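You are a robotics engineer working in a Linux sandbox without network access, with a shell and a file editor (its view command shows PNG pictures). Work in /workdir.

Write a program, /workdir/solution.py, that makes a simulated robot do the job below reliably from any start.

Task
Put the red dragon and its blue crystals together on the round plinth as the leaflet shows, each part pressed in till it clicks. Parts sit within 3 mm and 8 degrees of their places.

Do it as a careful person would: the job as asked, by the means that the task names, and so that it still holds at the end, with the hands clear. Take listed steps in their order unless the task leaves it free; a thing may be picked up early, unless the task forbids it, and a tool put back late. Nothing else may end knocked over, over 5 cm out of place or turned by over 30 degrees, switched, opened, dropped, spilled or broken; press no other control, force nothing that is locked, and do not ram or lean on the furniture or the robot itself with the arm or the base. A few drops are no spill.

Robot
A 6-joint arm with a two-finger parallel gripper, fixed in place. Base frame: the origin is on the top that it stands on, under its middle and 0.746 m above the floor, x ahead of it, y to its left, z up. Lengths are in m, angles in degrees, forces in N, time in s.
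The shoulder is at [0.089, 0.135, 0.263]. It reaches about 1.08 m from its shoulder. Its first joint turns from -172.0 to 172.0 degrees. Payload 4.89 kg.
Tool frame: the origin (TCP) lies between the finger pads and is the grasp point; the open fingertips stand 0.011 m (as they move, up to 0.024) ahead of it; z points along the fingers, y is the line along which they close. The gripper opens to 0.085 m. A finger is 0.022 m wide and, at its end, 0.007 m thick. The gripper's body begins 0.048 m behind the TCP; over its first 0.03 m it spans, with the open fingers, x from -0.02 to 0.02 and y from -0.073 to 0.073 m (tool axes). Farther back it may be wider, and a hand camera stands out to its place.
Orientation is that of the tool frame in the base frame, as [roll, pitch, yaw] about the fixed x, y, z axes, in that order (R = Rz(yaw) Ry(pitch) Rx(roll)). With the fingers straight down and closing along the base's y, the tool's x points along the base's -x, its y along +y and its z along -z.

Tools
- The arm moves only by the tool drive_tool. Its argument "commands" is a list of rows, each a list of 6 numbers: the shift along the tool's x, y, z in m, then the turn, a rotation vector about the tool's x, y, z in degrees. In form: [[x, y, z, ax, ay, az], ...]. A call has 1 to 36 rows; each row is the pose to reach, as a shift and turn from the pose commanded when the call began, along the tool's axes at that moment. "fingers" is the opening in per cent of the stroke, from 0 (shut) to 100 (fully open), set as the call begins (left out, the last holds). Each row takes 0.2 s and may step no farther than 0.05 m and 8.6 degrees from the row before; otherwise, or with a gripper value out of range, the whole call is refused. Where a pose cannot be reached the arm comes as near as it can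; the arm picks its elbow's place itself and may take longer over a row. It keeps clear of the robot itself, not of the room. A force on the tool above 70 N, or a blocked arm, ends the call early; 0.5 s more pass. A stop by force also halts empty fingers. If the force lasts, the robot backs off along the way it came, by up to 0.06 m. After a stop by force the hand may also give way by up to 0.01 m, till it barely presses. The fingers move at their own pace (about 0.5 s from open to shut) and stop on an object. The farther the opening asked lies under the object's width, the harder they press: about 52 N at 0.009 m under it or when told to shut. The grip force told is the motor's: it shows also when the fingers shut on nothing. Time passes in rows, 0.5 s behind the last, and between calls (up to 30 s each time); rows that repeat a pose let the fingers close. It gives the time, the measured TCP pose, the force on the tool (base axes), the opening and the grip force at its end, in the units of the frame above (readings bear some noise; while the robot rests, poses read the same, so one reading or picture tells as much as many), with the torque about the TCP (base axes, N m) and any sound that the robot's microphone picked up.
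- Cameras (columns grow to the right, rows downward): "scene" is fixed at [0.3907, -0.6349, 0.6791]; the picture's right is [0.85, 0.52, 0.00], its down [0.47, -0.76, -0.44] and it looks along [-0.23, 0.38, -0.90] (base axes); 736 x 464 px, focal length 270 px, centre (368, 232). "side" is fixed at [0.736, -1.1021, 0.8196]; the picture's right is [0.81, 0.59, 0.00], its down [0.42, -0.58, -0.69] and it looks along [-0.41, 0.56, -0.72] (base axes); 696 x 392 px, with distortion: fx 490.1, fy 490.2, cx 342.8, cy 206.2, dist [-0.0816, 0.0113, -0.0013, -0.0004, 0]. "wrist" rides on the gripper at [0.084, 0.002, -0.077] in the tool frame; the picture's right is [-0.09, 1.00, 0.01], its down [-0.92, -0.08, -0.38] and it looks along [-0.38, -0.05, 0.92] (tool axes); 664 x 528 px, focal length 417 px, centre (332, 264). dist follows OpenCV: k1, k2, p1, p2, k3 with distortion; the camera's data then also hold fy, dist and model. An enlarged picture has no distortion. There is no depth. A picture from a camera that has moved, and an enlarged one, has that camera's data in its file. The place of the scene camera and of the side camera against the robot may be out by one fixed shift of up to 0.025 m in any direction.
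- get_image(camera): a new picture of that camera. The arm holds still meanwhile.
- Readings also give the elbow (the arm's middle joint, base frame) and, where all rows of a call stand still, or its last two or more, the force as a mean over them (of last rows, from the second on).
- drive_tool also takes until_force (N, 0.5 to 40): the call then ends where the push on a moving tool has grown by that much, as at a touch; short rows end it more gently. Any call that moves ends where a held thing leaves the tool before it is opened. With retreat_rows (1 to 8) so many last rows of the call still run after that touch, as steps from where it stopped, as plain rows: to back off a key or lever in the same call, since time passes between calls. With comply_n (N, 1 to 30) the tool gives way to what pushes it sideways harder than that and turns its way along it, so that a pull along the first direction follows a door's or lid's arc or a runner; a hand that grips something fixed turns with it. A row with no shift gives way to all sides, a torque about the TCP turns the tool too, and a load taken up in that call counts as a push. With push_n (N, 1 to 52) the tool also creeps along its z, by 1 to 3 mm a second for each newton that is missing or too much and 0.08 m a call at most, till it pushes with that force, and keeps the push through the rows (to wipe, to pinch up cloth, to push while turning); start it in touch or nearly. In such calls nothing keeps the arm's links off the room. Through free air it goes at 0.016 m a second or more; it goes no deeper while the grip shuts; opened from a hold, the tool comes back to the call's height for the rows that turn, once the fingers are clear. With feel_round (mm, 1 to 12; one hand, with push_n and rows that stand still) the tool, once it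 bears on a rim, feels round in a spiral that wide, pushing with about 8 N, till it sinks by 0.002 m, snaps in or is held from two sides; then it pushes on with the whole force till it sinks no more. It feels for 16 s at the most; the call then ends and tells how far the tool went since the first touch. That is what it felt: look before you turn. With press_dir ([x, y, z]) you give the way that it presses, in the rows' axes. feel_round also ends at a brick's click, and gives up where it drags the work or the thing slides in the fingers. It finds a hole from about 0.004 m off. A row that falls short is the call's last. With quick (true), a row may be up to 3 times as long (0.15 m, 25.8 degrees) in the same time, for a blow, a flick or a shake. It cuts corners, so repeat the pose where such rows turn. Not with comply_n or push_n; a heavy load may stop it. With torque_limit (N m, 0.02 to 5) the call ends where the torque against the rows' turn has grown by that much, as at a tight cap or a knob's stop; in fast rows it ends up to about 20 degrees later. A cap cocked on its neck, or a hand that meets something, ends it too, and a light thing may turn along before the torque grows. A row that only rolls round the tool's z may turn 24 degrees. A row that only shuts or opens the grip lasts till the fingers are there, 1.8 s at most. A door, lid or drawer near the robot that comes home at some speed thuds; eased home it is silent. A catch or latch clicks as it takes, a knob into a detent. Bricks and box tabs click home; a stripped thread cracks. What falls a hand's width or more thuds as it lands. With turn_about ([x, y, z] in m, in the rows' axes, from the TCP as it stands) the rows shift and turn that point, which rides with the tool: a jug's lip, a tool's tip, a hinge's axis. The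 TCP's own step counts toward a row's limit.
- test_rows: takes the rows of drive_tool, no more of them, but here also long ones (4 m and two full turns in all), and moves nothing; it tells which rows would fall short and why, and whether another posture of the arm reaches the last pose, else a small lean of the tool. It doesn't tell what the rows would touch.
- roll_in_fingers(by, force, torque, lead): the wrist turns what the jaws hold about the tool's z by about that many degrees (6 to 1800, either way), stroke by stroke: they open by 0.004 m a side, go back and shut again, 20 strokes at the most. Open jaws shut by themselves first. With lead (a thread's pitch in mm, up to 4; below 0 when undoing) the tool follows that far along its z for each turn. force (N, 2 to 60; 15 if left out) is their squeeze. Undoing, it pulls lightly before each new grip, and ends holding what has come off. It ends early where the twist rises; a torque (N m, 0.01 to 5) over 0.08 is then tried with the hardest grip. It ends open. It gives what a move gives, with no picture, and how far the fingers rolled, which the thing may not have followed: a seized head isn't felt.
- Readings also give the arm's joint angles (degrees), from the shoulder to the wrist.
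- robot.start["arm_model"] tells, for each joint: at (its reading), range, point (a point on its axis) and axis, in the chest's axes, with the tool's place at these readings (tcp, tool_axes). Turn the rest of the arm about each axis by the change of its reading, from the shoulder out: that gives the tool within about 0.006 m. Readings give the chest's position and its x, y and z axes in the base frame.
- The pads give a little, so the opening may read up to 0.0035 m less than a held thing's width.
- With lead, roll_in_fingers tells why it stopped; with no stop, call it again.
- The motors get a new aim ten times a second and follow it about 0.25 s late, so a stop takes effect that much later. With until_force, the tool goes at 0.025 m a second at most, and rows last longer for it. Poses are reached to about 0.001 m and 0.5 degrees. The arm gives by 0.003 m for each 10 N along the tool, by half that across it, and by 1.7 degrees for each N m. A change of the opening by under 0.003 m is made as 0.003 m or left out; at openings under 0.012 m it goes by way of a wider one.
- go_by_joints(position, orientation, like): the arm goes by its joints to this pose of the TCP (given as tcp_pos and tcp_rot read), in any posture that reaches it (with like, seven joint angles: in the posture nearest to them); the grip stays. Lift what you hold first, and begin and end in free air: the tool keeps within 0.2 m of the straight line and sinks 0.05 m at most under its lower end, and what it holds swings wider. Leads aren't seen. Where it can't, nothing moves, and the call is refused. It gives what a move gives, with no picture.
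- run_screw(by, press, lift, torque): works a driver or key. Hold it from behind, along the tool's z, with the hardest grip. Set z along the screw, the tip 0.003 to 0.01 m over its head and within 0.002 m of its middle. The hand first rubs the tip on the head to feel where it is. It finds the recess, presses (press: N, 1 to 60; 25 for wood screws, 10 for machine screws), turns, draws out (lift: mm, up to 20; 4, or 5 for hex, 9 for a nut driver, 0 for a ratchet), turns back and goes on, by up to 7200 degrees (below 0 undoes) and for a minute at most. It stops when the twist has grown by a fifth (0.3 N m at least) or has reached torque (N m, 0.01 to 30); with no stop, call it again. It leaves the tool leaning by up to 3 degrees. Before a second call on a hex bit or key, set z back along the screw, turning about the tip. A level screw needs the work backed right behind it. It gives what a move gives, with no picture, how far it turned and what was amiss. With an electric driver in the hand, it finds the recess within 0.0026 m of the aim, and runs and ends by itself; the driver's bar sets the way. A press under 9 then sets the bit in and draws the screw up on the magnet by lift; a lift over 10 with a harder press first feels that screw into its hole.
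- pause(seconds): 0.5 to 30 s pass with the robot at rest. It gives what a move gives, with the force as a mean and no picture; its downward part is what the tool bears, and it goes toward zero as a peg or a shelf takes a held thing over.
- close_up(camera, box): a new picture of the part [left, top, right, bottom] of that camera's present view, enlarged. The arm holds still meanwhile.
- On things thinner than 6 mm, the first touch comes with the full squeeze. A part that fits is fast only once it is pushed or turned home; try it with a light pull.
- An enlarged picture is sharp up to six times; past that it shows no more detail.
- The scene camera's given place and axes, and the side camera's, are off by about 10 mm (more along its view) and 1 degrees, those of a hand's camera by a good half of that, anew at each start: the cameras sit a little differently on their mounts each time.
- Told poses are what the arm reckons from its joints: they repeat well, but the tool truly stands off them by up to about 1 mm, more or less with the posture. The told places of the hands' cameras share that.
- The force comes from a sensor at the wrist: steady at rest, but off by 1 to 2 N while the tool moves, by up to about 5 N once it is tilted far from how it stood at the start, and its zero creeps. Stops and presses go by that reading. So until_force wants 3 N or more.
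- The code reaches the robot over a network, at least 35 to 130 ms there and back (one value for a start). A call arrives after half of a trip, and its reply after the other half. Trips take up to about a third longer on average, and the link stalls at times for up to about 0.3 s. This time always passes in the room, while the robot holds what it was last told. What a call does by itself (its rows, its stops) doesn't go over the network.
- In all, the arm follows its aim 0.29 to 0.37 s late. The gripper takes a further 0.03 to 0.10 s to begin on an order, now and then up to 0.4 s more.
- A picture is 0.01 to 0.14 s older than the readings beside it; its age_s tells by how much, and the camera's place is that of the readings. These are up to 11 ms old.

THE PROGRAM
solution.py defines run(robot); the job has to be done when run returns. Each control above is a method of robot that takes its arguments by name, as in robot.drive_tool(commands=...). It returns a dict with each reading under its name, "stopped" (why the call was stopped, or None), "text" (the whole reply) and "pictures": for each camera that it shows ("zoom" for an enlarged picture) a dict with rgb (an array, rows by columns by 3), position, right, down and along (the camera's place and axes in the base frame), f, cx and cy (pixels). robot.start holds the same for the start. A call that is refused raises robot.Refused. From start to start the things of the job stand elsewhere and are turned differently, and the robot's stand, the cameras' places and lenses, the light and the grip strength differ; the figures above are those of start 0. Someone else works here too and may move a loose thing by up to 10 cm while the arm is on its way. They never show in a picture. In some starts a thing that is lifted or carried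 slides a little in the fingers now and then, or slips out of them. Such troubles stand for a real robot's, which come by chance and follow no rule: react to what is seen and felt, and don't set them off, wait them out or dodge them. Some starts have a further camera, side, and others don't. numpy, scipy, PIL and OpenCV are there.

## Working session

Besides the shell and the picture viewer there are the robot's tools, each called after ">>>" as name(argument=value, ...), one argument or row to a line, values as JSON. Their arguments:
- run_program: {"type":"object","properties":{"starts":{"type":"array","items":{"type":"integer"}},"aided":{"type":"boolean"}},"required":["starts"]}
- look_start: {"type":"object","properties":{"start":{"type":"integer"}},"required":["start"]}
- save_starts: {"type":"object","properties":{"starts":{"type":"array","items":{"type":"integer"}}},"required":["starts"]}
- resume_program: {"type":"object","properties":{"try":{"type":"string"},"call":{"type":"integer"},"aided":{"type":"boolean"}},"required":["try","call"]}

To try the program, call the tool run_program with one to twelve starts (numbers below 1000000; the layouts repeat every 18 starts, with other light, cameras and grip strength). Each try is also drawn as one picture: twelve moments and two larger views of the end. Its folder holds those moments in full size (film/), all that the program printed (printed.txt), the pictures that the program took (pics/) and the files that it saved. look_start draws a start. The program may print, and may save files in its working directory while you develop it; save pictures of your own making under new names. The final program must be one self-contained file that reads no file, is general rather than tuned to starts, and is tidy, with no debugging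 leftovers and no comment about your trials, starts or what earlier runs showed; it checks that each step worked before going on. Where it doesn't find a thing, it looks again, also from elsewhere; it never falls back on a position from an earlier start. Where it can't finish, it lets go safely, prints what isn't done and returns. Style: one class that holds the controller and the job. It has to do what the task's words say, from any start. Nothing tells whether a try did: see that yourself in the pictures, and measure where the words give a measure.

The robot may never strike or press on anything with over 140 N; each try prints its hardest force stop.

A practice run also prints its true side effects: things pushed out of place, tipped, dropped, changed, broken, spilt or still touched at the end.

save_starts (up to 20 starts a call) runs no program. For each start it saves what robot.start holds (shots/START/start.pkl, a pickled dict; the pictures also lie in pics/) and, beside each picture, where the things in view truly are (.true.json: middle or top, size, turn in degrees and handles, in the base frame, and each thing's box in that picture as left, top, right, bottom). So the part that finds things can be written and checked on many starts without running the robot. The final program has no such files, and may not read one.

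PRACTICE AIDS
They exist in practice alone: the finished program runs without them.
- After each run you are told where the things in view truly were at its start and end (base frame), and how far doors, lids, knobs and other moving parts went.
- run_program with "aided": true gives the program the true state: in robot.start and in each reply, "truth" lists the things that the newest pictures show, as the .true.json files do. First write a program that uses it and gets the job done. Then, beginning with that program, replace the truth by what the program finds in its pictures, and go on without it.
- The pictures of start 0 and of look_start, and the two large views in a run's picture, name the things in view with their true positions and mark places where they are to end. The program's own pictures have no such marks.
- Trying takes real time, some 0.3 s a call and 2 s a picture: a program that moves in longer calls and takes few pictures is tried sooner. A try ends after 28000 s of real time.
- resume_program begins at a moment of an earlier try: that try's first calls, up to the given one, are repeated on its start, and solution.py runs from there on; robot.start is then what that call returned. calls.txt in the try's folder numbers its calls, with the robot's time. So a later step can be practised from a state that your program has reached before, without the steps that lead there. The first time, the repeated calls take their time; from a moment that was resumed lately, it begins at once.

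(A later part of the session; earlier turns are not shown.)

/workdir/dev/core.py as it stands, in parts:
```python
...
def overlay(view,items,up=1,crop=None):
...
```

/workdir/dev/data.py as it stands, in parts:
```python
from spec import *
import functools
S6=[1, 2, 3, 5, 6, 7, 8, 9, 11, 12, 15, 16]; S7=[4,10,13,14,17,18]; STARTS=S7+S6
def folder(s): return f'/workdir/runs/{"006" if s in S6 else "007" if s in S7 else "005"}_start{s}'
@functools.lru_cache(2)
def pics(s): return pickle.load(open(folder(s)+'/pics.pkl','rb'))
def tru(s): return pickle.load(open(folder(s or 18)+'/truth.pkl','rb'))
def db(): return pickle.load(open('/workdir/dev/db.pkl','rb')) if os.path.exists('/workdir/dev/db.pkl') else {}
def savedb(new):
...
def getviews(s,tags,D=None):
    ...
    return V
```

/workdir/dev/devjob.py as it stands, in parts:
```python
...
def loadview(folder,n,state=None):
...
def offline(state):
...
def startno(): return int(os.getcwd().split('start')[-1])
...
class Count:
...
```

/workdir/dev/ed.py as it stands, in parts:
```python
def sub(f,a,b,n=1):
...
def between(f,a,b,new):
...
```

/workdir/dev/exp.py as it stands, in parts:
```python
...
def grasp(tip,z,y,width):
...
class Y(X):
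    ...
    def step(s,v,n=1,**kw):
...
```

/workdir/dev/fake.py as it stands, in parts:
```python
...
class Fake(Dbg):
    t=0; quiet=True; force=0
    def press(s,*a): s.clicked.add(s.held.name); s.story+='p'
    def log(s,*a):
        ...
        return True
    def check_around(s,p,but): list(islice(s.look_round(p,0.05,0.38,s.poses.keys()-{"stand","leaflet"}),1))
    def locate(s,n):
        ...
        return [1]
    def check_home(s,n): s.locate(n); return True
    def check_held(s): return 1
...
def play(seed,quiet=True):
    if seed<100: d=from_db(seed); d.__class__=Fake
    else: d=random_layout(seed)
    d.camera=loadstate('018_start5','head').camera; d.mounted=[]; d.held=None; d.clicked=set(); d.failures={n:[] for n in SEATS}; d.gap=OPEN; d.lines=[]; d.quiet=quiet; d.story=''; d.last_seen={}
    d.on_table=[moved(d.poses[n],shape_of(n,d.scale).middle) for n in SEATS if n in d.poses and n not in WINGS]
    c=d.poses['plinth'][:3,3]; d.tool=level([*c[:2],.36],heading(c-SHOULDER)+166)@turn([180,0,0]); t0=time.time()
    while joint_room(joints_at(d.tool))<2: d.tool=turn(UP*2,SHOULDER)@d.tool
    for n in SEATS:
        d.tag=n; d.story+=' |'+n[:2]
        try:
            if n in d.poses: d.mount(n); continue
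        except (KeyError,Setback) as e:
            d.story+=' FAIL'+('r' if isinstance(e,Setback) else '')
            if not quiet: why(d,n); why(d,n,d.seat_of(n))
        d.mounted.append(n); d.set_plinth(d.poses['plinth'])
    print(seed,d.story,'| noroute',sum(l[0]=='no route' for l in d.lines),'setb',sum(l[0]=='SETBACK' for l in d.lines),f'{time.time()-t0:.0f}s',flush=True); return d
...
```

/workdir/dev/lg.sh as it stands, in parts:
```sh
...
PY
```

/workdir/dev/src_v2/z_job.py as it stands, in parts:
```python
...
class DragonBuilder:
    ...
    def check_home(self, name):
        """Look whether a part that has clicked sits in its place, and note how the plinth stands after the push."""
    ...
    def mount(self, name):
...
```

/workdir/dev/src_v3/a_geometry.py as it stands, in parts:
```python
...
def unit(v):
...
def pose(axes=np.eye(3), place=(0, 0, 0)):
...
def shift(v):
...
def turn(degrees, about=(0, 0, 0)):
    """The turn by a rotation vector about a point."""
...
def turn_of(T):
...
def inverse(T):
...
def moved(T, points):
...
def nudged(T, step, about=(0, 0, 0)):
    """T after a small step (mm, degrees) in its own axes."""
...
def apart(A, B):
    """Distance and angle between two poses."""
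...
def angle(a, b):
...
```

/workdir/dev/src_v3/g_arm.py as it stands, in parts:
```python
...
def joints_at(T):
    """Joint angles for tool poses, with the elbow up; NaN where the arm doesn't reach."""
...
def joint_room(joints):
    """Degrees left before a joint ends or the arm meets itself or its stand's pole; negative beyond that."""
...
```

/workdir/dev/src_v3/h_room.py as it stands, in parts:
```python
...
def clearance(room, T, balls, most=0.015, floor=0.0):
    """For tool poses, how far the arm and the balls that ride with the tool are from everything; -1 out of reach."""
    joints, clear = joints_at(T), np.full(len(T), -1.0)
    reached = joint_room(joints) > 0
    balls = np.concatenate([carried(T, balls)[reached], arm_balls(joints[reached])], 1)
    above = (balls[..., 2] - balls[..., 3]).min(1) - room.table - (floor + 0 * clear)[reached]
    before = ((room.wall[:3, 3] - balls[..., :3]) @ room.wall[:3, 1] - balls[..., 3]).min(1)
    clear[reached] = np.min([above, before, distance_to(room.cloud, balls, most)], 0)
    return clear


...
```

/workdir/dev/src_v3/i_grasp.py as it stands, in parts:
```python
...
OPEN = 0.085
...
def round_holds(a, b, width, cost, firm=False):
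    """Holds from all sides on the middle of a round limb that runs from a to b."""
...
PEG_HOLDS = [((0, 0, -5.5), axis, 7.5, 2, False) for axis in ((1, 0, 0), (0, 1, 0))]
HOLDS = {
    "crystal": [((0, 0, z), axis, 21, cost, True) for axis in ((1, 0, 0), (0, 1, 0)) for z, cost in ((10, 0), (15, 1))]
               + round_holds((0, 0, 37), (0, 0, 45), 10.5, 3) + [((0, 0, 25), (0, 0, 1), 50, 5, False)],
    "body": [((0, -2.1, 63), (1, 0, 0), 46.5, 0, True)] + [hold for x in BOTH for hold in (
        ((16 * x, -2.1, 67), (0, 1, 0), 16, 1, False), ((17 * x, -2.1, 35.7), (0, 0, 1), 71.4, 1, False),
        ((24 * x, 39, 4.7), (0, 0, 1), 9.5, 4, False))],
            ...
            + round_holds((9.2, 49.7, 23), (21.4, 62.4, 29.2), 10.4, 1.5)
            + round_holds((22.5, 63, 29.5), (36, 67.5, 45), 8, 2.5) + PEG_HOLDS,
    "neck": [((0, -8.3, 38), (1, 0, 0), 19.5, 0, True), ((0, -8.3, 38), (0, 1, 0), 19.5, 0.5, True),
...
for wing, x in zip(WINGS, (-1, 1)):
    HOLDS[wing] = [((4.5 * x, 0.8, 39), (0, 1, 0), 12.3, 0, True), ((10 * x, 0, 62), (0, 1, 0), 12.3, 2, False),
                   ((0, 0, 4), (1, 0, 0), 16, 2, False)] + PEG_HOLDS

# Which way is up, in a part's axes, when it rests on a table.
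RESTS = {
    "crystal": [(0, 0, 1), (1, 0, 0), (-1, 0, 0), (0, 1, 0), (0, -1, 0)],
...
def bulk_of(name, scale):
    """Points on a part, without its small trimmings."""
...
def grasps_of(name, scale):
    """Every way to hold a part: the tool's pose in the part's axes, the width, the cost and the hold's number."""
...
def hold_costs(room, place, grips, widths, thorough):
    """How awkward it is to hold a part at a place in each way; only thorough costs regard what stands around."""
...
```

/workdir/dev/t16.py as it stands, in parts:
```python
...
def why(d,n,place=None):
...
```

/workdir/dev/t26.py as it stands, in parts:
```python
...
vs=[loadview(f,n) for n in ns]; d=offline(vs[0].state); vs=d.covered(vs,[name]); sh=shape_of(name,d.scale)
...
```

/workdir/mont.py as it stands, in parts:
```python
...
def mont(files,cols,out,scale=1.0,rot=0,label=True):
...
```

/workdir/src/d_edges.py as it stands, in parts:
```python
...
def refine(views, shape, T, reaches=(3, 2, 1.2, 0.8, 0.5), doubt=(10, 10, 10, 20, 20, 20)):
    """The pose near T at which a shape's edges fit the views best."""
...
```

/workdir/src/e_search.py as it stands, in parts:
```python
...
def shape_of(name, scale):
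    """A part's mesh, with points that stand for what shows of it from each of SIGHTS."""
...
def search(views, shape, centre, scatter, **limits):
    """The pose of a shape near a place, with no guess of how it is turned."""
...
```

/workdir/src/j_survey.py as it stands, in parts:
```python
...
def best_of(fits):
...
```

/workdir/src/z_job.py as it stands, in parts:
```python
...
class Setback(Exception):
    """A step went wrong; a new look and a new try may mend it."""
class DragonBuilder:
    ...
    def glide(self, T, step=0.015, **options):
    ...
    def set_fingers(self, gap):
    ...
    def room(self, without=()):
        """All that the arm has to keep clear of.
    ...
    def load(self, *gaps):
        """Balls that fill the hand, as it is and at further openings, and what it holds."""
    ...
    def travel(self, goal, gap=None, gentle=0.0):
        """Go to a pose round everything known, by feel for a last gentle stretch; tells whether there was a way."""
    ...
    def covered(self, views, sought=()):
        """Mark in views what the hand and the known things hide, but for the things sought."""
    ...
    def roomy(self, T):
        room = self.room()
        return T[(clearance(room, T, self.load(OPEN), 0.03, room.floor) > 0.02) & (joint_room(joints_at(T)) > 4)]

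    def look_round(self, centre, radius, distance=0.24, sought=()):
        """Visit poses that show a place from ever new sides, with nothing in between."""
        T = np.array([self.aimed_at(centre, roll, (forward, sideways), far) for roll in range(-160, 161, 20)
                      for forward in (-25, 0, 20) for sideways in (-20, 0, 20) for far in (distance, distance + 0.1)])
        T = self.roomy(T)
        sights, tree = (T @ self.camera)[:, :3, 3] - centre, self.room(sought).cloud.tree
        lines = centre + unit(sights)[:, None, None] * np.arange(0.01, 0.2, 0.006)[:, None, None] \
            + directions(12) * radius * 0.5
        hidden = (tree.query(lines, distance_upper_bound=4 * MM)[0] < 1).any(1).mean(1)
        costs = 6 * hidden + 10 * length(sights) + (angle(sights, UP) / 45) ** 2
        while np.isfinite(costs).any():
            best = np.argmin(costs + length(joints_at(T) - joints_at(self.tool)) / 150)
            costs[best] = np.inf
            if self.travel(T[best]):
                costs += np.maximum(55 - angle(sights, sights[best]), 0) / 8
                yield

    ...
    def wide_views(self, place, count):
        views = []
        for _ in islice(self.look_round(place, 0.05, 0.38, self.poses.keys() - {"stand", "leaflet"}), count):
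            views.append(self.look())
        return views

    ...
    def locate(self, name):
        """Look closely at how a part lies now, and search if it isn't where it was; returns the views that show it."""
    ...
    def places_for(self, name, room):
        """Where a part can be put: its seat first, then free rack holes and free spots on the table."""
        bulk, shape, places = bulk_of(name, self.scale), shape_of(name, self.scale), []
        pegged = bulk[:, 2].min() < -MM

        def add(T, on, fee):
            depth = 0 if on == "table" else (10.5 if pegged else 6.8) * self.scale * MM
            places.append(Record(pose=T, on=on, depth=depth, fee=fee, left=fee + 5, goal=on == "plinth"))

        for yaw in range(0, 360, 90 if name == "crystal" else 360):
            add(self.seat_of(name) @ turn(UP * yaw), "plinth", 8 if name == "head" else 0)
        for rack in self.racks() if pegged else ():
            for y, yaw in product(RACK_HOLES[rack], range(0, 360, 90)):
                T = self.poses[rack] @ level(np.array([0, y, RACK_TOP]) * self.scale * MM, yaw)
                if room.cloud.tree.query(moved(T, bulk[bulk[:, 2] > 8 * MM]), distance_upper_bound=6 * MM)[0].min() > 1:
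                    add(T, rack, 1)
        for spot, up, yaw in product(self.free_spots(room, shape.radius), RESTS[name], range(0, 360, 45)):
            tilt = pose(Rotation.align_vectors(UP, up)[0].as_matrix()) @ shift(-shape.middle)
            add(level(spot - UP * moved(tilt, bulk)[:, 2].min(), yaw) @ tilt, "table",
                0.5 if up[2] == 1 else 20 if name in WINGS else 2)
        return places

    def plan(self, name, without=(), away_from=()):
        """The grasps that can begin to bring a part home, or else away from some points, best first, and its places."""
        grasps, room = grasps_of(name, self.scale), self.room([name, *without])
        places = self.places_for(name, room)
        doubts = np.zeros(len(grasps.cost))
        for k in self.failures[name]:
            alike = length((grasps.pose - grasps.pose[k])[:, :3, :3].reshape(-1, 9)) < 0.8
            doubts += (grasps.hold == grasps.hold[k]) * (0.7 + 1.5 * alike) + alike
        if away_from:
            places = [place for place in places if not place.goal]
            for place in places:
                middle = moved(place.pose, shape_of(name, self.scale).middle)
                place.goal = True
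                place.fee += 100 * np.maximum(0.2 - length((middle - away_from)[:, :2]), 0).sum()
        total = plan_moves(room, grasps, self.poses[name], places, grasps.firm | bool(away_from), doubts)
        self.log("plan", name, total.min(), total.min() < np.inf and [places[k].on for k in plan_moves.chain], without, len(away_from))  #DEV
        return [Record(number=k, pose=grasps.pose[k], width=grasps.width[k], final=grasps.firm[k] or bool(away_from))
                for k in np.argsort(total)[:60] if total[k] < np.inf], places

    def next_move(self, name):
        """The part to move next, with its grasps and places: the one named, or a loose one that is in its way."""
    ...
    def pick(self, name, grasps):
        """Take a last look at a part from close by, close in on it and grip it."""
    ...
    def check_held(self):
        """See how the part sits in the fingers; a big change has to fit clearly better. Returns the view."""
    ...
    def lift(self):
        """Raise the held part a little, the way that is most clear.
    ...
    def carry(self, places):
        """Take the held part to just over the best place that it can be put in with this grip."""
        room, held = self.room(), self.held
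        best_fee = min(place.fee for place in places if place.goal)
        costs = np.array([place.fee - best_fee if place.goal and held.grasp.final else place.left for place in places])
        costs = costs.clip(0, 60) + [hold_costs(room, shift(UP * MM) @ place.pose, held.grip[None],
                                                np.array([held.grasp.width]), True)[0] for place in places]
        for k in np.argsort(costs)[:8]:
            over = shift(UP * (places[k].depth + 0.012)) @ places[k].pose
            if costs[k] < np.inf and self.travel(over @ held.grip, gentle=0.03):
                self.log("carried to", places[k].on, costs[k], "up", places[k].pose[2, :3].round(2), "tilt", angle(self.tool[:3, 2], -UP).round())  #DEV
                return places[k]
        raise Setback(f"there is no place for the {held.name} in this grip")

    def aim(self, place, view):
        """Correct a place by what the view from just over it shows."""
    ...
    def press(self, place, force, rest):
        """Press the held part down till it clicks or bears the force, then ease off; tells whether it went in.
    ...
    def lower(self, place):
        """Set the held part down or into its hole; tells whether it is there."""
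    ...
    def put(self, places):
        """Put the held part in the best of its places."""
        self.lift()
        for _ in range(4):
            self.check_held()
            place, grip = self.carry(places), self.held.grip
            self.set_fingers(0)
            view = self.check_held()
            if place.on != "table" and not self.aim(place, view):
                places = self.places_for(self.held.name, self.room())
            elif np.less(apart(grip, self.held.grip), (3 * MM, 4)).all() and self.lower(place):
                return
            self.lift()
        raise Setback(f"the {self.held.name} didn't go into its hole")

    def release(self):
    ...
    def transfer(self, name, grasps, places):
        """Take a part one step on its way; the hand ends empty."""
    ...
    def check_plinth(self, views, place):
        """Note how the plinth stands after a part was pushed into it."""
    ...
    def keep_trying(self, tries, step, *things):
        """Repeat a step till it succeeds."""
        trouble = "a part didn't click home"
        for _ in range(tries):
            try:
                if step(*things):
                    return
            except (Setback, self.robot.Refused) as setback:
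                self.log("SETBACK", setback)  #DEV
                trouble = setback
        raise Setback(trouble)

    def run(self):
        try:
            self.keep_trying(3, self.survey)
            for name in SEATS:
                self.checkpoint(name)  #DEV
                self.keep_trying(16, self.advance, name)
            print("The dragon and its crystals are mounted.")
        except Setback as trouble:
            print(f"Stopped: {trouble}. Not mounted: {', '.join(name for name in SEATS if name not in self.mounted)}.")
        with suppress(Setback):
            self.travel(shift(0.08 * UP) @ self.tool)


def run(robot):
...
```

View /workdir/v/a.png

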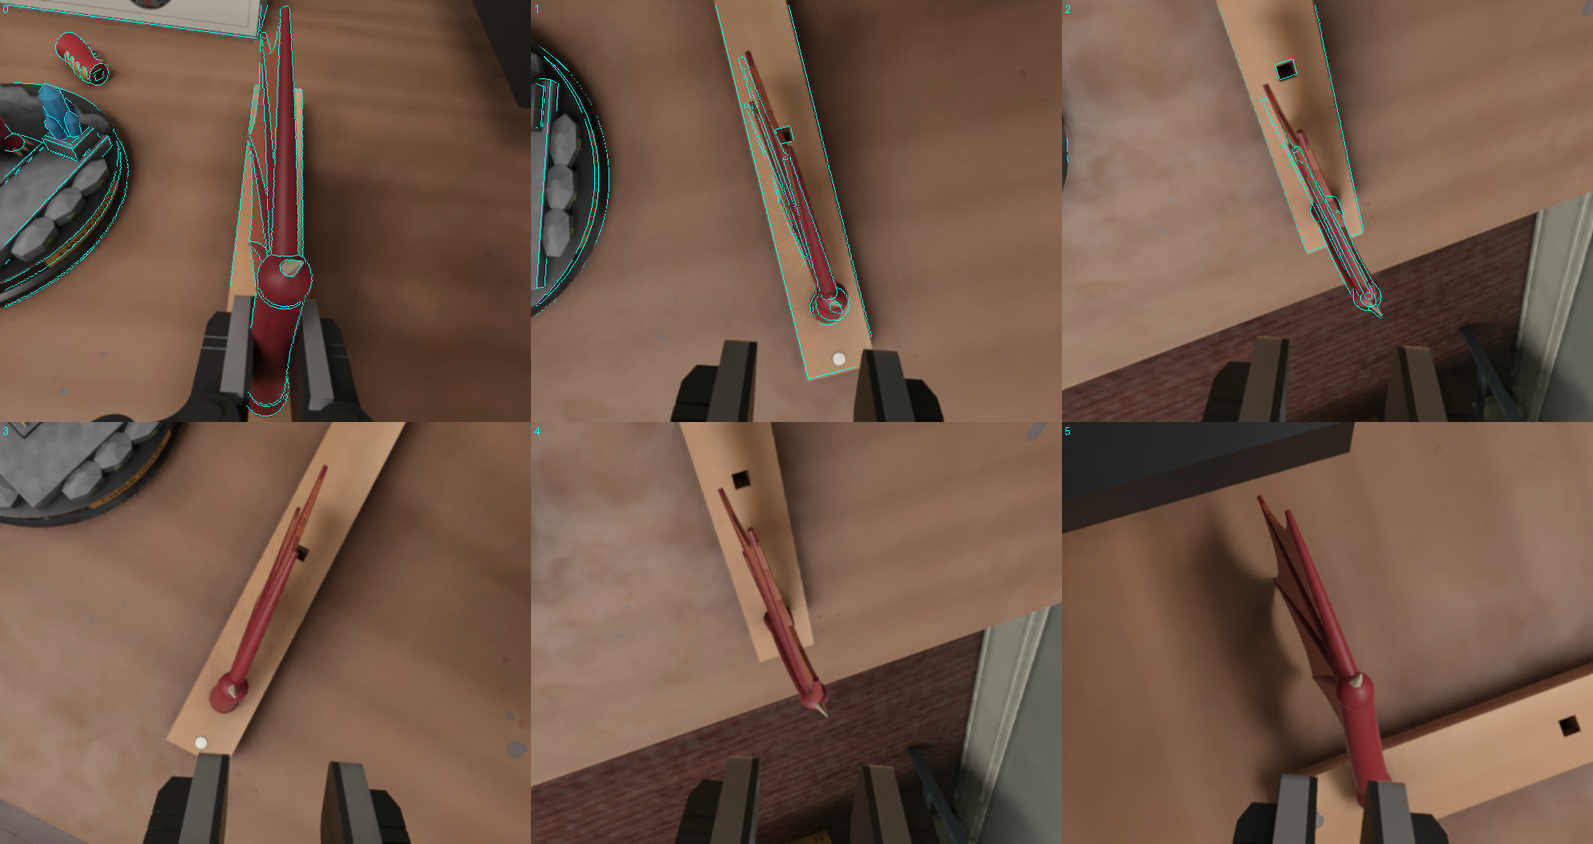

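```bash
cd /workdir && cat > /tmp/t.py <<'E'
import sys; sys.path.insert(0,'/workdir/dev')
from devjob import *
name='left wing'; vs=[loadview('030_start9',n) for n in (152,153)]; d=offline(vs[0].state); vs=d.covered(vs,[name]); sh=shape_of(name,d.scale); T=d.poses[name]
for r in ((3,2,1.2,.8,.5),(8,6,4,3,2,1.2,.8,.5)):
    f=refine(vs,sh,T,r); print(f.share,apart(f.pose,T))
f=search(vs,sh,moved(T,sh.heart),.008); print(f.share,apart(f.pose,T))
E
python3 /tmp/t.py; python3 dev/t26.py 030_start9 "left wing" 130 131 | head -5; python3 dev/t26.py 030_start9 "left wing" 158 159 | head -5; dev/lg.sh 030_start11 | sed -n '/checkpoint tail/,/checkpoint right/p' | grep -v 'plinth check\|pregrasp' | cut -c1-140; dev/lg.sh 030_start12 | grep -B6 -A5 'stopped' ; dev/lg.sh 030_start13 'stopped'
```

```text
0.4389911383776414 (np.float64(0.0019906880839735313), np.float64(0.9461360074028644))
0.36724008975317873 (np.float64(0.0036311568751027663), np.float64(3.99994055657923))
0.4095617529880478 (np.float64(0.007743097195186932), np.float64(3.9455965412498597))
namespace(centre=array([ 0.1251, -0.2758,  0.0508]), top=np.float64(0.0866582989692688), size=252, radius=np.float64(0.043237918052409695))
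1659 0.36 0.79 [-0.5371 -0.0728  0.8404] [0.004 6.706]
1255 0.15 0.19 [-0.8185 -0.0705  0.5702] [0.002 3.793]
1202 0.2 0.21 [-0.3501 -0.2611  0.8996] [0.003 2.884]
1035 0.15 0.16 [-0.9789  0.1262  0.1607] [0.003 4.753]
[317s p55] === checkpoint tail call 241
[328s p58] locate tail 0.9 [0.001 0.395] up [-0.43 0.75 -0.5 ]
[328s p58] plan tail 17.05 ['plinth', 'plinth'] () 0
[337s p58] grasp 11 z [ 0.18 -0.98 -0. ] tilt 35.0
[341s p59] gripped 15.2 15.17 [0.2 2.2 1.9]
[345s p60] in hand 0.87 [ 0.3 1.5 -1.1] [4.8 3.3 6.3] sd [0.3 0.4 0.4 0.3 0.3 0.4] gap 15.2
[352s p60] SETBACK there is no place for the tail in this grip
[363s p63] locate tail 0.88 [0.002 2.894] up [-0.4 0.75 -0.52]
[363s p63] plan tail 20.29 ['plinth', 'plinth'] () 0
[372s p63] grasp 11 z [ 0.18 -0.98 -0. ] tilt 36.0
[376s p64] gripped 15.5 15.17 [-0.3 2.8 2.5]
[379s p65] in hand 0.88 [-2.1 2.2 -0.7] [5.7 9.8 6.3] sd [0.3 0.4 0.4 0.3 0.3 0.4] gap 15.5
[387s p65] SETBACK there is no place for the tail in this grip
[397s p68] locate right wing 0.86 [0. 0.097] up [ 0.04 -0.01 1. ]
[404s p70] locate tail 0.86 [0.002 2.452] up [-0.36 0.75 -0.55]
[404s p70] plan tail 23.57 ['plinth', 'plinth'] () 0
[413s p70] grasp 11 z [ 0.18 -0.98 -0. ] tilt 37.0
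[417s p71] gripped 15.2 15.17 [-0.6 2.3 2.4]
[420s p72] in hand 0.88 [-1.2 2.4 -1.1] [6.1 9.9 7. ] sd [0.3 0.4 0.4 0.3 0.3 0.4] gap 15.2
[428s p72] SETBACK there is no place for the tail in this grip
[439s p75] locate tail 0.86 [0.004 4.98 ] up [-0.38 0.75 -0.54]
[439s p75] plan tail 26.71 ['plinth', 'plinth'] () 0
[448s p75] grasp 11 z [ 0.18 -0.98 -0. ] tilt 36.0
[453s p76] gripped 15.2 15.17 [-0.2 2.1 2.2]
[456s p77] in hand 0.89 [-3.7 2.1 -0.5] [ 6.9 18.9 8.4] sd [0.3 0.4 0.4 0.3 0.3 0.4] gap 15.2
[464s p77] SETBACK there is no place for the tail in this grip
[468s p77] TRUE dragon tail [0.047 0.8 0.003] -> [0.043 0.801 0.003] -32.0 123
[474s p80] locate tail 0.88 [0.002 1.41 ] up [-0.38 0.75 -0.55]
[474s p80] plan tail 29.93 ['plinth', 'plinth'] () 0
[487s p80] grasp 11 z [ 0.18 -0.98 -0. ] tilt 36.0
[491s p81] gripped 15.2 15.17 [0.7 2.3 2.4]
[494s p82] in hand 0.9 [-4.3 3. -0.8] [ 7.7 20.6 8.7] sd [0.3 0.4 0.4 0.3 0.3 0.4] gap 15.2
[503s p82] SETBACK there is no place for the tail in this grip
[513s p85] locate tail 0.88 [0.001 0.86 ] up [-0.38 0.75 -0.55]
[513s p85] plan tail 30.16 ['table', 'table', 'plinth', 'plinth'] () 0
[526s p85] grasp 54 z [ 0. -0.71 0.71] tilt 24.0
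[530s p86] gripped 6.8 6.94 [1.2 0.1 3.7]
[532s p87] in hand 0.93 [-1.1 2.3 3.2] [ 1.1 -4.4 1.8] sd [0.3 0.2 0.3 0.4 0.4 0.4] gap 6.8
[541s p87] carried to table 24.7 up [ 0.77 -0.1 -0.62] tilt 69.0
[542s p88] in hand 0.87 [0.1 0.4 0.7] [-0.1 0.8 -0.2] sd [0.3 0.2 0.3 0.4 0.4 0.5] gap 6.8
    press n5 strokes 0 h 1.4->1.5 xy [-1.2  0.9] maxlat 1.9 maxz -0.4
[557s p88] TRUE dragon tail [0.043 0.801 0.003] -> [0.217 0.548 0.003] -151.0 129
[562s p91] locate tail 0.88 [0.001 1.511] up [ 0.77 -0.1 -0.63]
[562s p91] plan tail 17.92 ['table', 'plinth', 'plinth'] () 0
[572s p91] grasp 50 z [-0.87 -0.03 0.49] tilt 12.0
[576s p92] gripped 10.5 7.4 [0.2 0.2 0.1]
[579s p93] in hand 0.87 [-0.6 2.2 -2.3] [2.5 2.6 3.4] sd [0.3 0.3 0.3 0.5 0.5 0.4] gap 10.5
[590s p93] carried to table 13.79 up [ 0.96 -0.26 0.1 ] tilt 35.0
[592s p94] in hand 0.93 [ 0. -0.2 -0.1] [ 0.1 0.1 -0. ] sd [0.3 0.3 0.3 0.4 0.5 0.4] gap 10.5
    press n5 strokes 0 h 0.2->0.3 xy [-0.7  0.2] maxlat 3.0 maxz 0.6
[606s p94] TRUE dragon tail [0.217 0.548 0.003] -> [0.278 0.728 0.012] -85.0 84
[613s p97] locate tail 0.85 [0.001 0.053] up [ 0.96 -0.26 0.1 ]
[613s p97] plan tail 9.98 ['plinth', 'plinth'] () 0
[620s p97] grasp 47 z [-0.8 0.47 -0.38] tilt 22.0
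[624s p98] gripped 9.9 7.4 [ 0.8 -0.8 -0.3]
[628s p99] in hand 0.87 [ 0.5 0.2 -0.9] [0.2 2.3 2.3] sd [0.4 0.3 0.3 0.2 0.6 0.7] gap 9.9
[637s p99] carried to plinth 5.88 up [0. 0. 1.] tilt 66.0
[638s p100] in hand 0.82 [ 4.3 0.8 -2.6] [ 2.9 -0.2 4. ] sd [0.4 0.3 0.3 0.3 0.6 0.7] gap 9.6
[638s p100] aim 0.81 [ 0.4 -0.2 -0.5] 0.1
[642s p101] in hand 0.83 [ 0.4 -0.4 -0.2] [-0. 0.1 0.5] sd [0.4 0.3 0.3 0.3 0.6 0.6] gap 9.6
[644s p101] carried to plinth 5.82 up [0. 0. 1.] tilt 64.0
[646s p102] in hand 0.86 [0.3 0.1 0.2] [-0.1 0.1 0.4] sd [0.4 0.3 0.3 0.3 0.6 0.6] gap 9.6
[646s p102] aim 0.82 [ 0.1 -0.1 -0.5] 0.03
    press n7 strokes 0 h 2.0->0.7 xy [-0.2  0.5] maxlat 2.3 maxz 9.2
[667s p102] TRUE dragon tail [0.278 0.728 0.012] -> [-0.001 0.622 0.098] 51.0 0
[673s p105] locate tail 0.8 [0.001 1.529] up [0.01 0.01 1. ]
[673s p105] plinth after 0.78 [-0.1 0.2 -0.1]
[673s p105] SEATED tail 2 [0.2 0.1 0.4] [ 0.5 -0.7 1.8]
[673s p105] plan tail 1.44 ['plinth'] () 0
[684s p105] grasp 0 z [ 0. -0.26 -0.97] tilt 14.0
[688s p106] gripped 19.2 18.96 [-0.1 -0.4 0.3]
[696s p106] heard: snap [-0.9, -2.8, 27.9]
    press n10 strokes 0 h 0.5->-1.5 xy [-0.3  0.3] maxlat 3.4 maxz 27.6
[710s p108] locate tail 0.83 [0.002 0.767] up [0.01 0. 1. ]
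[710s p108] plinth after 0.78 [ 0.4 -0.7 0. ]
[710s p108] SEATED tail 3 [-0. -0.1 -0.1] [ 0.2 -0.7 2.4]
[710s p108] === checkpoint right wing call 510
[967s p118] plinth check 0.71 doubted []
[974s p120] locate head 0.9 [0.001 1.413] up [-0.01 0.02 1. ]
[974s p120] plan head 8.81 ['plinth'] () 0
[982s p120] grasp 0 z [ 0. 0. -1.] tilt 2.0
[982s p121] pregrasp 0.89 [0.1 0.1 0. ]
[987s p121] gripped 24.5 24.88 [-0.4 -0.9 0.3]
[989s p121] stopped stopped in row 6: the held thing left the tool; the commanded pose is now the measured one [0.2, 0.0, -1.2]
[991s p122] in hand 0.85 [ 5. 6.3 -14.5] [ 22.7 -13. -14.9] sd [0.3 0.4 0.5 0.9 0.8 0.5] gap 22.1
[1001s p122] carried to plinth 0.19 up [-0. 0. 1.] tilt 26.0
[1003s p123] in hand 0.81 [ 0.2 0.6 -0.1] [ 0.2 -0.4 -0.2] sd [0.4 0.3 0.5 1. 0.8 0.5] gap 21.6
[1003s p123] aim 0.69 [-0.2 -0.3 0.2] 0.2
    press n24 strokes 0 h 9.1->-2.2 xy [-3.9  3.7] maxlat 4.5 maxz 48.6
[809s p98] stopped t: 814.1 tcp_pos: [0.1257, -0.5834, 0.2529] tcp_rot: [148.6, 19.1, 133.8] wrist_force: [-0.6, 1.1, -1.9] momen [-0.6, 1.1, -1.9]
[826s p98] SETBACK the arm was stopped on its way
[850s p103] stopped t: 855.4 tcp_pos: [0.1327, -0.5863, 0.2009] tcp_rot: [152.0, 26.7, 138.8] wrist_force: [-0.5, 1.5, -2.0] momen [-0.5, 1.5, -2.0]
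[868s p103] SETBACK the arm was stopped on its wayTraceback (most recent call last):
  File "/workdir/dev/t26.py", line 5, in <module>
    l=blobs(vs,np.r_[c[:2],d.table],.12)[0]; print(l)
      ~~~~~~~~~~~~~~~~~~~~~~~~~~~~~~~~~~^^^
IndexError: list index out of range
```

```bash
cd /workdir && cat > /tmp/t.py <<'E'
import sys; sys.path.insert(0,'/workdir/dev')
from devjob import *
name='left wing'; vs=[loadview('030_start9',n) for n in (152,153)]; d=offline(vs[0].state); vs=d.covered(vs,[name]); sh=shape_of(name,d.scale); T=d.poses[name]
ims=[]
f=refine(vs,sh,T,(8,6,4,3,2,1.2,.8,.5)); ims+=[overlay(v,[(sh.mesh,f.pose)],2,800) for v in vs]
r=np.random.default_rng(0); F=[refine(vs,sh,nudged(T,r.normal(size=6)*[.5,.5,.5,2,2,2])) for _ in range(16)]; print([round(f.share,2) for f in F]); f=best_of(F); print(turn_of(inverse(T)@f.pose),(inverse(T)@f.pose)[:3,3])
ims+=[overlay(v,[(sh.mesh,f.pose)],2,800) for v in vs]
mont(ims,2,'/workdir/v/a.png',.8)
E
python3 /tmp/t.py
```

```text
[np.float64(0.37), np.float64(0.27), np.float64(0.35), np.float64(0.49), np.float64(0.3), np.float64(0.46), np.float64(0.33), np.float64(0.24), np.float64(0.23), np.float64(0.49), np.float64(0.39), np.float64(0.16), np.float64(0.16), np.float64(0.34), np.float64(0.31), np.float64(0.25)]
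[ 0.541  -3.5363 -1.4423] [ 0.0008 -0.0001 -0.0001]
```

View /workdir/v/a.png

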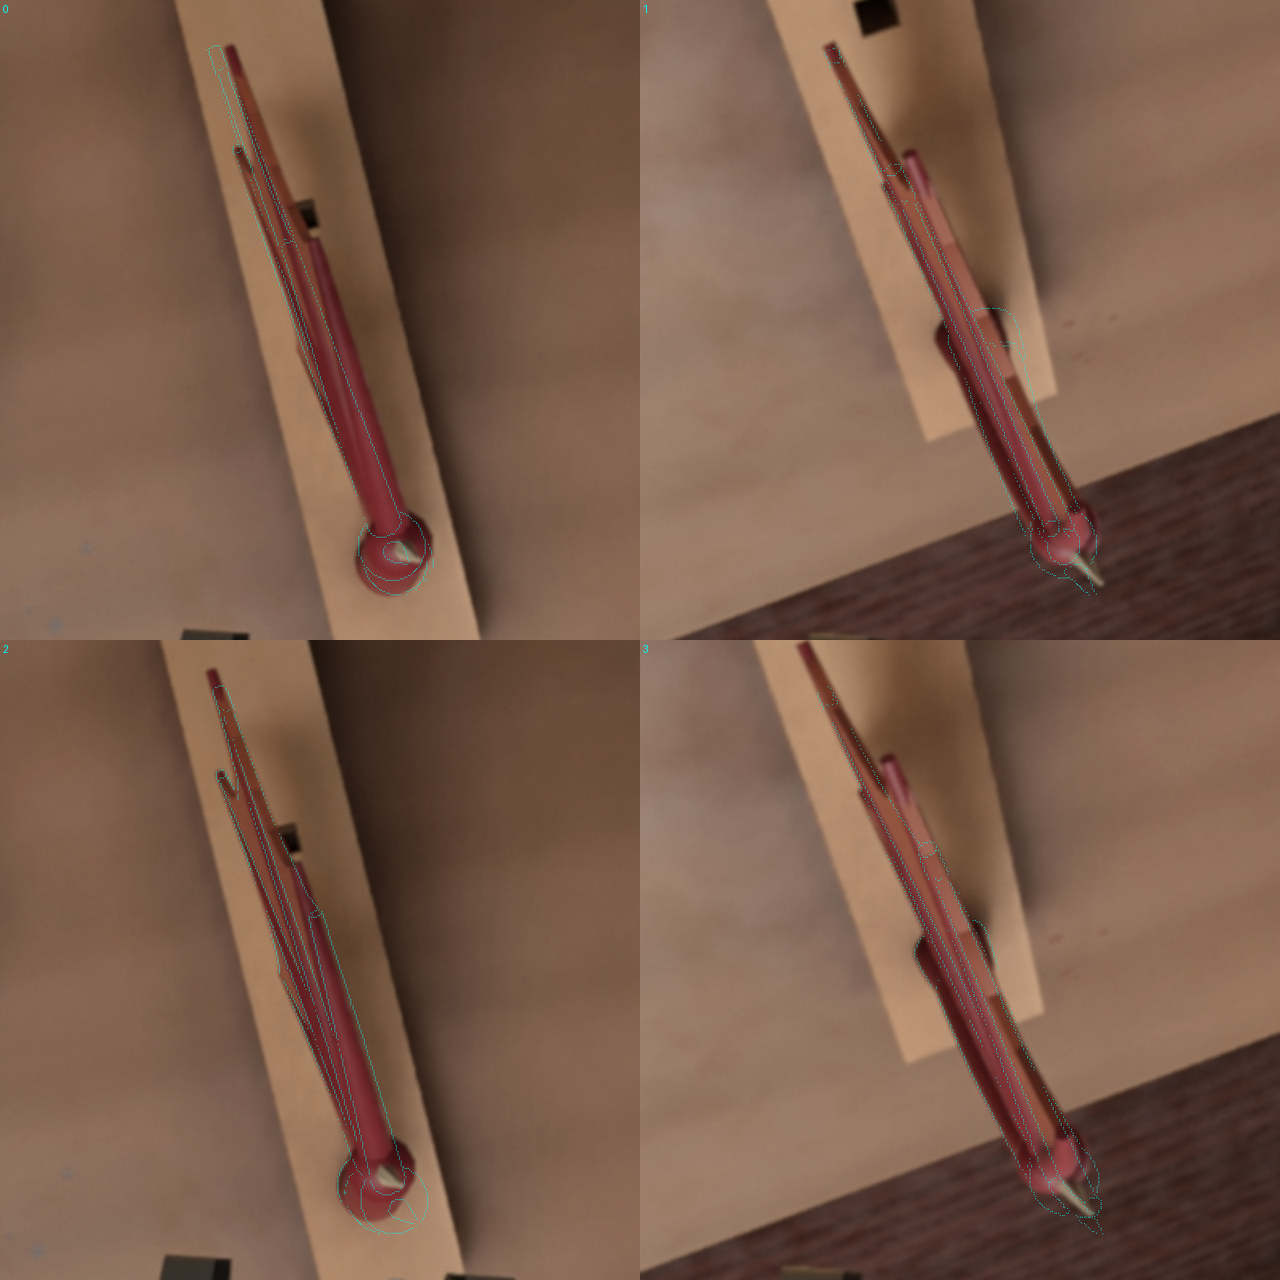

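```bash
cd /workdir && cat > /tmp/t.py <<'E'
import sys; sys.path.insert(0,'/workdir/dev')
from devjob import *
for p,r in (([0.1257, -0.5834, 0.2529],[148.6, 19.1, 133.8]),([0.1327, -0.5863, 0.2009],[152.0, 26.7, 138.8])):
    T=pose(Rotation.from_euler('xyz',r,degrees=True).as_matrix(),p); print(joints_at(T),joint_room(joints_at(T)))
E
python3 /tmp/t.py; ls runs/030_start13; grep -n -i -m5 "81[0-4]\.[0-9]" runs/030_start13/calls.txt | cut -c1-300; dev/lg.sh 030_start13 | grep -B3 -A3 'stopped t'
```

```text
[-108.9665   22.8606   92.5503   92.8287   60.8722  -74.1204] 2.1288067046031216
[-109.5877   25.1855   99.1928  104.1705   57.197   -81.165 ] 0.4834220859258283
calls.txt
film
film.png
log.txt
pics
printed.txt
solution.py
state_body.pkl
state_crystal.pkl
state_left_wing.pkl
state_right_wing.pkl
state_tail.pkl
views
583:583 814.1 s drive_tool
1273:1273 1810.0 s drive_tool
1274:1274 1810.9 s drive_tool
1275:1275 1811.0 s close_up
1276:1276 1813.5 s drive_tool
[802s p97] pregrasp 0.71 [-0. -0.1 0.2]
[806s p97] gripped 14.1 16.3 [-0.5 -0.3 2.9]
[809s p98] in hand 0.67 [-1. 2.2 -3.8] [ 1.5 -0.4 -0.5] sd [0.2 0.3 0.3 0.2 0.3 0.3] gap 14.1
[809s p98] stopped t: 814.1 tcp_pos: [0.1257, -0.5834, 0.2529] tcp_rot: [148.6, 19.1, 133.8] wrist_force: [-0.6, 1.1, -1.9] momen [-0.6, 1.1, -1.9]
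[826s p98] SETBACK the arm was stopped on its way
[829s p99] plinth check 0.79 doubted []
[836s p101] locate body 0.78 [0.001 0.453] up [ 0.99 -0.01 -0.15]
--
[843s p102] pregrasp 0.73 [-0.3 -0.1 0.3]
[847s p102] gripped 14.1 16.3 [-1.3 0. 2. ]
[850s p103] in hand 0.68 [-0.3 0.7 -3.9] [ 1.1 -0.9 -0.5] sd [0.2 0.3 0.3 0.2 0.2 0.3] gap 14.1
[850s p103] stopped t: 855.4 tcp_pos: [0.1327, -0.5863, 0.2009] tcp_rot: [152.0, 26.7, 138.8] wrist_force: [-0.5, 1.5, -2.0] momen [-0.5, 1.5, -2.0]
[868s p103] SETBACK the arm was stopped on its way
[871s p104] plinth check 0.78 doubted []
[878s p106] locate body 0.79 [0.001 0.461] up [ 0.99 -0.01 -0.15]
```

```bash
cd /workdir && cat > /tmp/e.py <<'E'
import sys; sys.path.insert(0,'/workdir/dev')
from ed import *
Z='src/z_job.py'
between('src/i_grasp.py','    HOLDS[wing] =','\n# Which way is up','''    HOLDS[wing] = [((4.5 * x, 0.8, 39), (0, 1, 0), 13, 0, True), ((10 * x, 0, 62), (0, 1, 0), 12.3, 2, False),
                   ((26.5 * x, 5, 15), (0.99 * x, 0.15, -0.13), 63.5, 2, False),
                   ((26.5 * x, 6.3, 15), (0.99 * x, 0.08, -0.13), 63.5, 3, False),
                   ((0, 0, 4), (1, 0, 0), 16, 2, False)] + PEG_HOLDS
    HOLDS[wing] += round_holds((1.6 * x, 0.5, 20), (4.6 * x, 0.9, 40), 13, 3)
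''')
sub('src/i_grasp.py','(36, 67.5, 45), 8, 2.5)','(36, 67.5, 45), 9, 2.5)')
# joint room counts as clearance
between('src/h_room.py','    joints, clear = joints_at(T)','    balls = np.concatenate([carried','''    joints, clear = joints_at(T), np.full(len(T), -1.0)
    slack = 3 * MM * joint_room(joints)
    reached = slack > 0
''')
sub('src/h_room.py','np.min([above, before, distance_to','np.min([slack[reached], above, before, distance_to')
sub(Z,'''        return T[(clearance(room, T, self.load(OPEN), 0.03, room.floor) > 0.02) & (joint_room(joints_at(T)) > 4)]''','''        return T[clearance(room, T, self.load(OPEN), 0.03, room.floor) > 0.018]''')
# views that show a wing's face
sub(Z,'''def look_round(self, centre, radius, distance=0.24, sought=()):
        """Visit poses that show a place from ever new sides, with nothing in between."""''','''def look_round(self, centre, radius, distance=0.24, sought=()):
        """Visit poses that show a place from ever new sides, with nothing in between, and a wing not edge on."""''')
sub(Z,'''(angle(sights, UP) / 45) ** 2
''','''(angle(sights, UP) / 45) ** 2
        if len(sought) == 1 and sought[0] in WINGS:
            costs += 2 * np.exp(-(unit(sights) @ self.poses[sought[0]][:3, 1] / 0.4) ** 2)
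''')
sub(Z,'''self.poses.keys() - {"stand", "leaflet"})''','''list(self.poses.keys() - {"stand", "leaflet"}))''')
sub(Z,'grasps.firm | bool(away_from), doubts)','grasps.firm | bool(away_from), doubts ** 2 / 3)')
sub(Z,'product(RACK_HOLES[rack], range','product((0,) + RACK_HOLES[rack], range')
sub(Z,'left=fee + 5, goal=','left=fee + 5, misses=0, goal=')
sub(Z,'''        costs = costs.clip(0, 60) + [hold_costs(room, shift(UP * MM) @ place.pose, held.grip[None],
                                                np.array([held.grasp.width]), True)[0] for place in places]
''','''        costs = costs.clip(0, 60) + [5 * place.misses + hold_costs(
            room, shift(2 * MM * UP) @ place.pose, held.grip[None], np.array([held.grasp.width]), True)[0] for place in places]
''')
between(Z,'        for _ in range(4):\n            self.check_held()','        raise Setback(f"the {self.held.name} didn','''        for _ in range(7):
            self.check_held()
            place, grip = self.carry(places), self.held.grip
            self.set_fingers(0)
            view = self.check_held()
            if place.on != "table" and not self.aim(place, view):
                places = self.places_for(self.held.name, self.room())
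            elif np.less(apart(grip, self.held.grip), (3 * MM, 4)).all():
                if self.lower(place):
                    return
                place.misses += 1
            self.lift()
''')
between(Z,'        """Repeat a step till it succeeds."""','    def run(self)','''        """Repeat a step till it succeeds, or fails again and again in the same way."""
        troubles = ["a part didn't click home"]
        while tries and troubles[-6:].count(troubles[-1]) < 6:
            tries -= 1
            try:
                if step(*things):
                    return
            except (Setback, self.robot.Refused) as setback:
                self.log("SETBACK", setback)  #DEV
                troubles.append(str(setback))
        raise Setback(troubles[-1])

''')
F='dev/fake.py'
sub(F,"def press(s,*a): s.clicked.add(s.held.name); s.story+='p'","def press(s,*a): s.clicks+=1; s.story+='p'")
sub(F,"def check_home(s,n): s.locate(n); return True","def check_plinth(s,*a): pass")
sub(F,"s.clicked.add(s.held.name)","s.clicks+=1")
sub(F,"d.clicked=set()","d.clicks=0; d.pressed=[]")
sub(F,"d.mount(n); continue","d.keep_trying(16,d.advance,n); continue")
sub(F,"d.mounted.append(n); d.set_plinth","d.mounted.append(n); d.clicks=len(d.mounted); d.set_plinth")
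sub(F,'''s.poses.keys()-{"stand","leaflet"}''','''list(s.poses.keys()-{"stand","leaflet"})''')
E
python3 /tmp/e.py; cat > /tmp/t.py <<'E'
import sys; sys.path.insert(0,'/workdir/dev')
from fake import *
import collections
n='left wing'
d=offline(loadview('030_start10',123).state); d.t=0; G=grasps_of(n,d.scale); print(collections.Counter(G.hold.tolist()))
def show(d):
    why(d,n); g,p=d.plan(n); print([(G.hold[x.number].item(),x.pose[:3,2].round(2)) for x in g[:3]])
    c=hold_costs(d.room([n]),d.poses[n],G.pose,G.width,True); print(collections.Counter(G.hold[c<np.inf].tolist())); return p
p=show(d)
for q in [q for q in p if q.on=='table'][:16:3]:
    d.poses[n]=q.pose; print('up',q.pose[2,:3]); show(d)
E
python3 /tmp/t.py
```

```text
Counter({12: 508, 0: 500, 1: 498, 11: 458, 4: 416, 3: 400, 2: 398, 13: 374, 10: 236, 14: 186, 5: 164, 6: 144, 9: 88, 15: 82, 8: 26, 7: 16})
left wing: 4494 down 3090 table 191 joints 74 {}
[0s p123] plan left wing 13.11 ['right rack', 'plinth'] () 0
[(2, array([ 0.02, -0.71, -0.7 ])), (2, array([ 0.02, -0.71, -0.7 ])), (2, array([ 0.07, -0.87, -0.5 ]))]
Counter({2: 20, 8: 12, 3: 8, 4: 6, 5: 6})
up [ 0.0797 -0.996  -0.0398]
left wing: 4494 down 3234 table 114 joints 63 {}
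[0s p123] plan left wing 45.73 ['table', 'plinth', 'plinth'] () 0
[(5, array([ 0.,  1., -0.])), (5, array([ 0.,  1., -0.])), (4, array([-0.  ,  0.87,  0.5 ]))]
Counter({4: 13, 5: 13, 3: 6, 7: 6})
up [ 0.0797 -0.996  -0.0398]
left wing: 4494 down 3234 table 114 joints 111 {'arm-leaflet': 3, 'hand-left rack': 2, 'arm-right wing': 10}
   best clear [inf inf inf inf inf] thorough ok 47 joints [-103.   43.   96.  108.   79. -154.]
[0s p123] plan left wing 14.33 ['plinth', 'plinth'] () 0
[(7, array([-0.1 ,  0.71, -0.7 ])), (4, array([ 0.  ,  0.71, -0.71])), (5, array([ 0.  ,  0.71, -0.71]))]
Counter({4: 18, 7: 12, 5: 11, 3: 6})
up [ 0.0797 -0.996  -0.0398]
left wing: 4494 down 3234 table 114 joints 41 {'arm-right wing': 5}
   best clear [inf inf inf inf inf] thorough ok 30 joints [-101.   36.  119.  154.  108.   82.]
[0s p123] plan left wing 14.46 ['plinth', 'plinth'] () 0
[(7, array([-0.07,  0.87, -0.49])), (4, array([ 0.  ,  0.71, -0.71])), (4, array([ 0.  ,  0.87, -0.5 ]))]
Counter({4: 10, 5: 8, 7: 8, 3: 4})
up [-0.1595  0.9872 -0.    ]
left wing: 4494 down 3090 table 217 joints 95 {'hand-neck': 1, 'hand-right wing': 12, 'arm-right wing': 33}
   best clear [inf inf inf inf inf] thorough ok 61 joints [-109.   36.  119.  155.   90.  -80.]
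[0s p123] plan left wing 13.92 ['right rack', 'plinth'] () 0
[(2, array([ 0.07, -0.87, -0.5 ])), (8, array([ 0.15, -0.7 , -0.7 ])), (8, array([ 0.23, -0.84, -0.49]))]
Counter({2: 20, 3: 16, 8: 11, 4: 10, 5: 4})
up [-0.1595  0.9872 -0.    ]
left wing: 4494 down 3090 table 217 joints 193 {'arm-stand': 2, 'hand-neck': 14, 'hand-right wing': 5, 'arm-right wing': 5}
   best clear [67.0874 67.0874 66.6913 66.5777 63.5489] thorough ok 120 joints [-111.   42.  132.  197.   68.  148.]
[0s p123] plan left wing 13.78 ['right rack', 'plinth'] () 0
[(2, array([ 0.07, -0.87, -0.5 ])), (2, array([ 0.07, -0.87, -0.5 ])), (8, array([ 0.23, -0.84, -0.49]))]
Counter({2: 53, 3: 27, 4: 19, 5: 13, 8: 8})
up [-0.1595  0.9872 -0.    ]
left wing: 4494 down 3090 table 217 joints 162 {'arm-stand': 8, 'arm-leaflet': 7, 'hand-left rack': 4}
   best clear [inf inf inf inf inf] thorough ok 111 joints [-107.   35.  114.  134.   88.   11.]
[0s p123] plan left wing 12.9 ['left rack', 'plinth'] () 0
[(2, array([ 0.02, -0.71, -0.7 ])), (2, array([ 0.02, -0.71, -0.7 ])), (2, array([ 0.02, -0.71, -0.7 ]))]
Counter({2: 49, 3: 32, 4: 18, 5: 12})
```

```bash
cd /workdir && cat > solution.py <<'E'
import sys,resource; sys.path.insert(0,'/workdir/dev')
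from devjob import *
class X(Dbg):
    def places_for(s,n,room):
        P=[p for p in super().places_for(n,room) if p.on!='plinth']
        for p in P: p.goal=p.on!='table'
        return P
    def lay(s,n,sign):
        s.locate(n); g,P=s.plan(n); g=[x for x in g if x.final]
        s.pick(n,g); s.lift()
        P=[p for p in P if p.on=='table' and p.pose[2,1]*sign>0]; room=s.room(); C=[]
        for p in P:
            # held leaning by 55 degrees from flat, root on the table
            T=p.pose@turn([-50*sign,0,0]); T=shift(UP*(s.table+.004-moved(T,bulk_of(n,s.scale))[:,2].min()))@T
            C.append((hold_costs(room,T,s.held.grip[None],np.array([.013]),True)[0],T))
        C.sort(key=lambda c:c[0]); s.log('lay',C[0][0],C[0][1][2,:3])
        s.travel(shift(.02*UP)@C[0][1]@s.held.grip); s.glide(C[0][1]@s.held.grip); s.release(); s.failures[n]=[]
    def step(s,n):
        if not s.locate(n): raise Setback('not found')
        if s.poses[n][2,2]>.98: s.log('UPRIGHT'); return True
        s.transfer(*s.next_move(n))
    def run(s):
        s.keep_trying(3,s.survey)
        for k,n in enumerate(WINGS):
            try:
                s.lay(n,(-1)**(k+startno())); s.keep_trying(6,s.step,n)
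            except Setback as e: s.log('FAILED',e)
def run(robot):
    sys.stdout,out=open('log.txt','w'),sys.stdout
    try: X(Count(robot)).run()
    except Exception: traceback.print_exc(file=sys.stdout)
    sys.stdout.flush(); sys.stdout=out; L=open('log.txt').readlines()
    print(L[-1][:150].strip(),'| setbacks',sum('SETBACK' in l for l in L),'upright',sum('UPRIGHT' in l for l in L))
E
```

```text
(no output)
```

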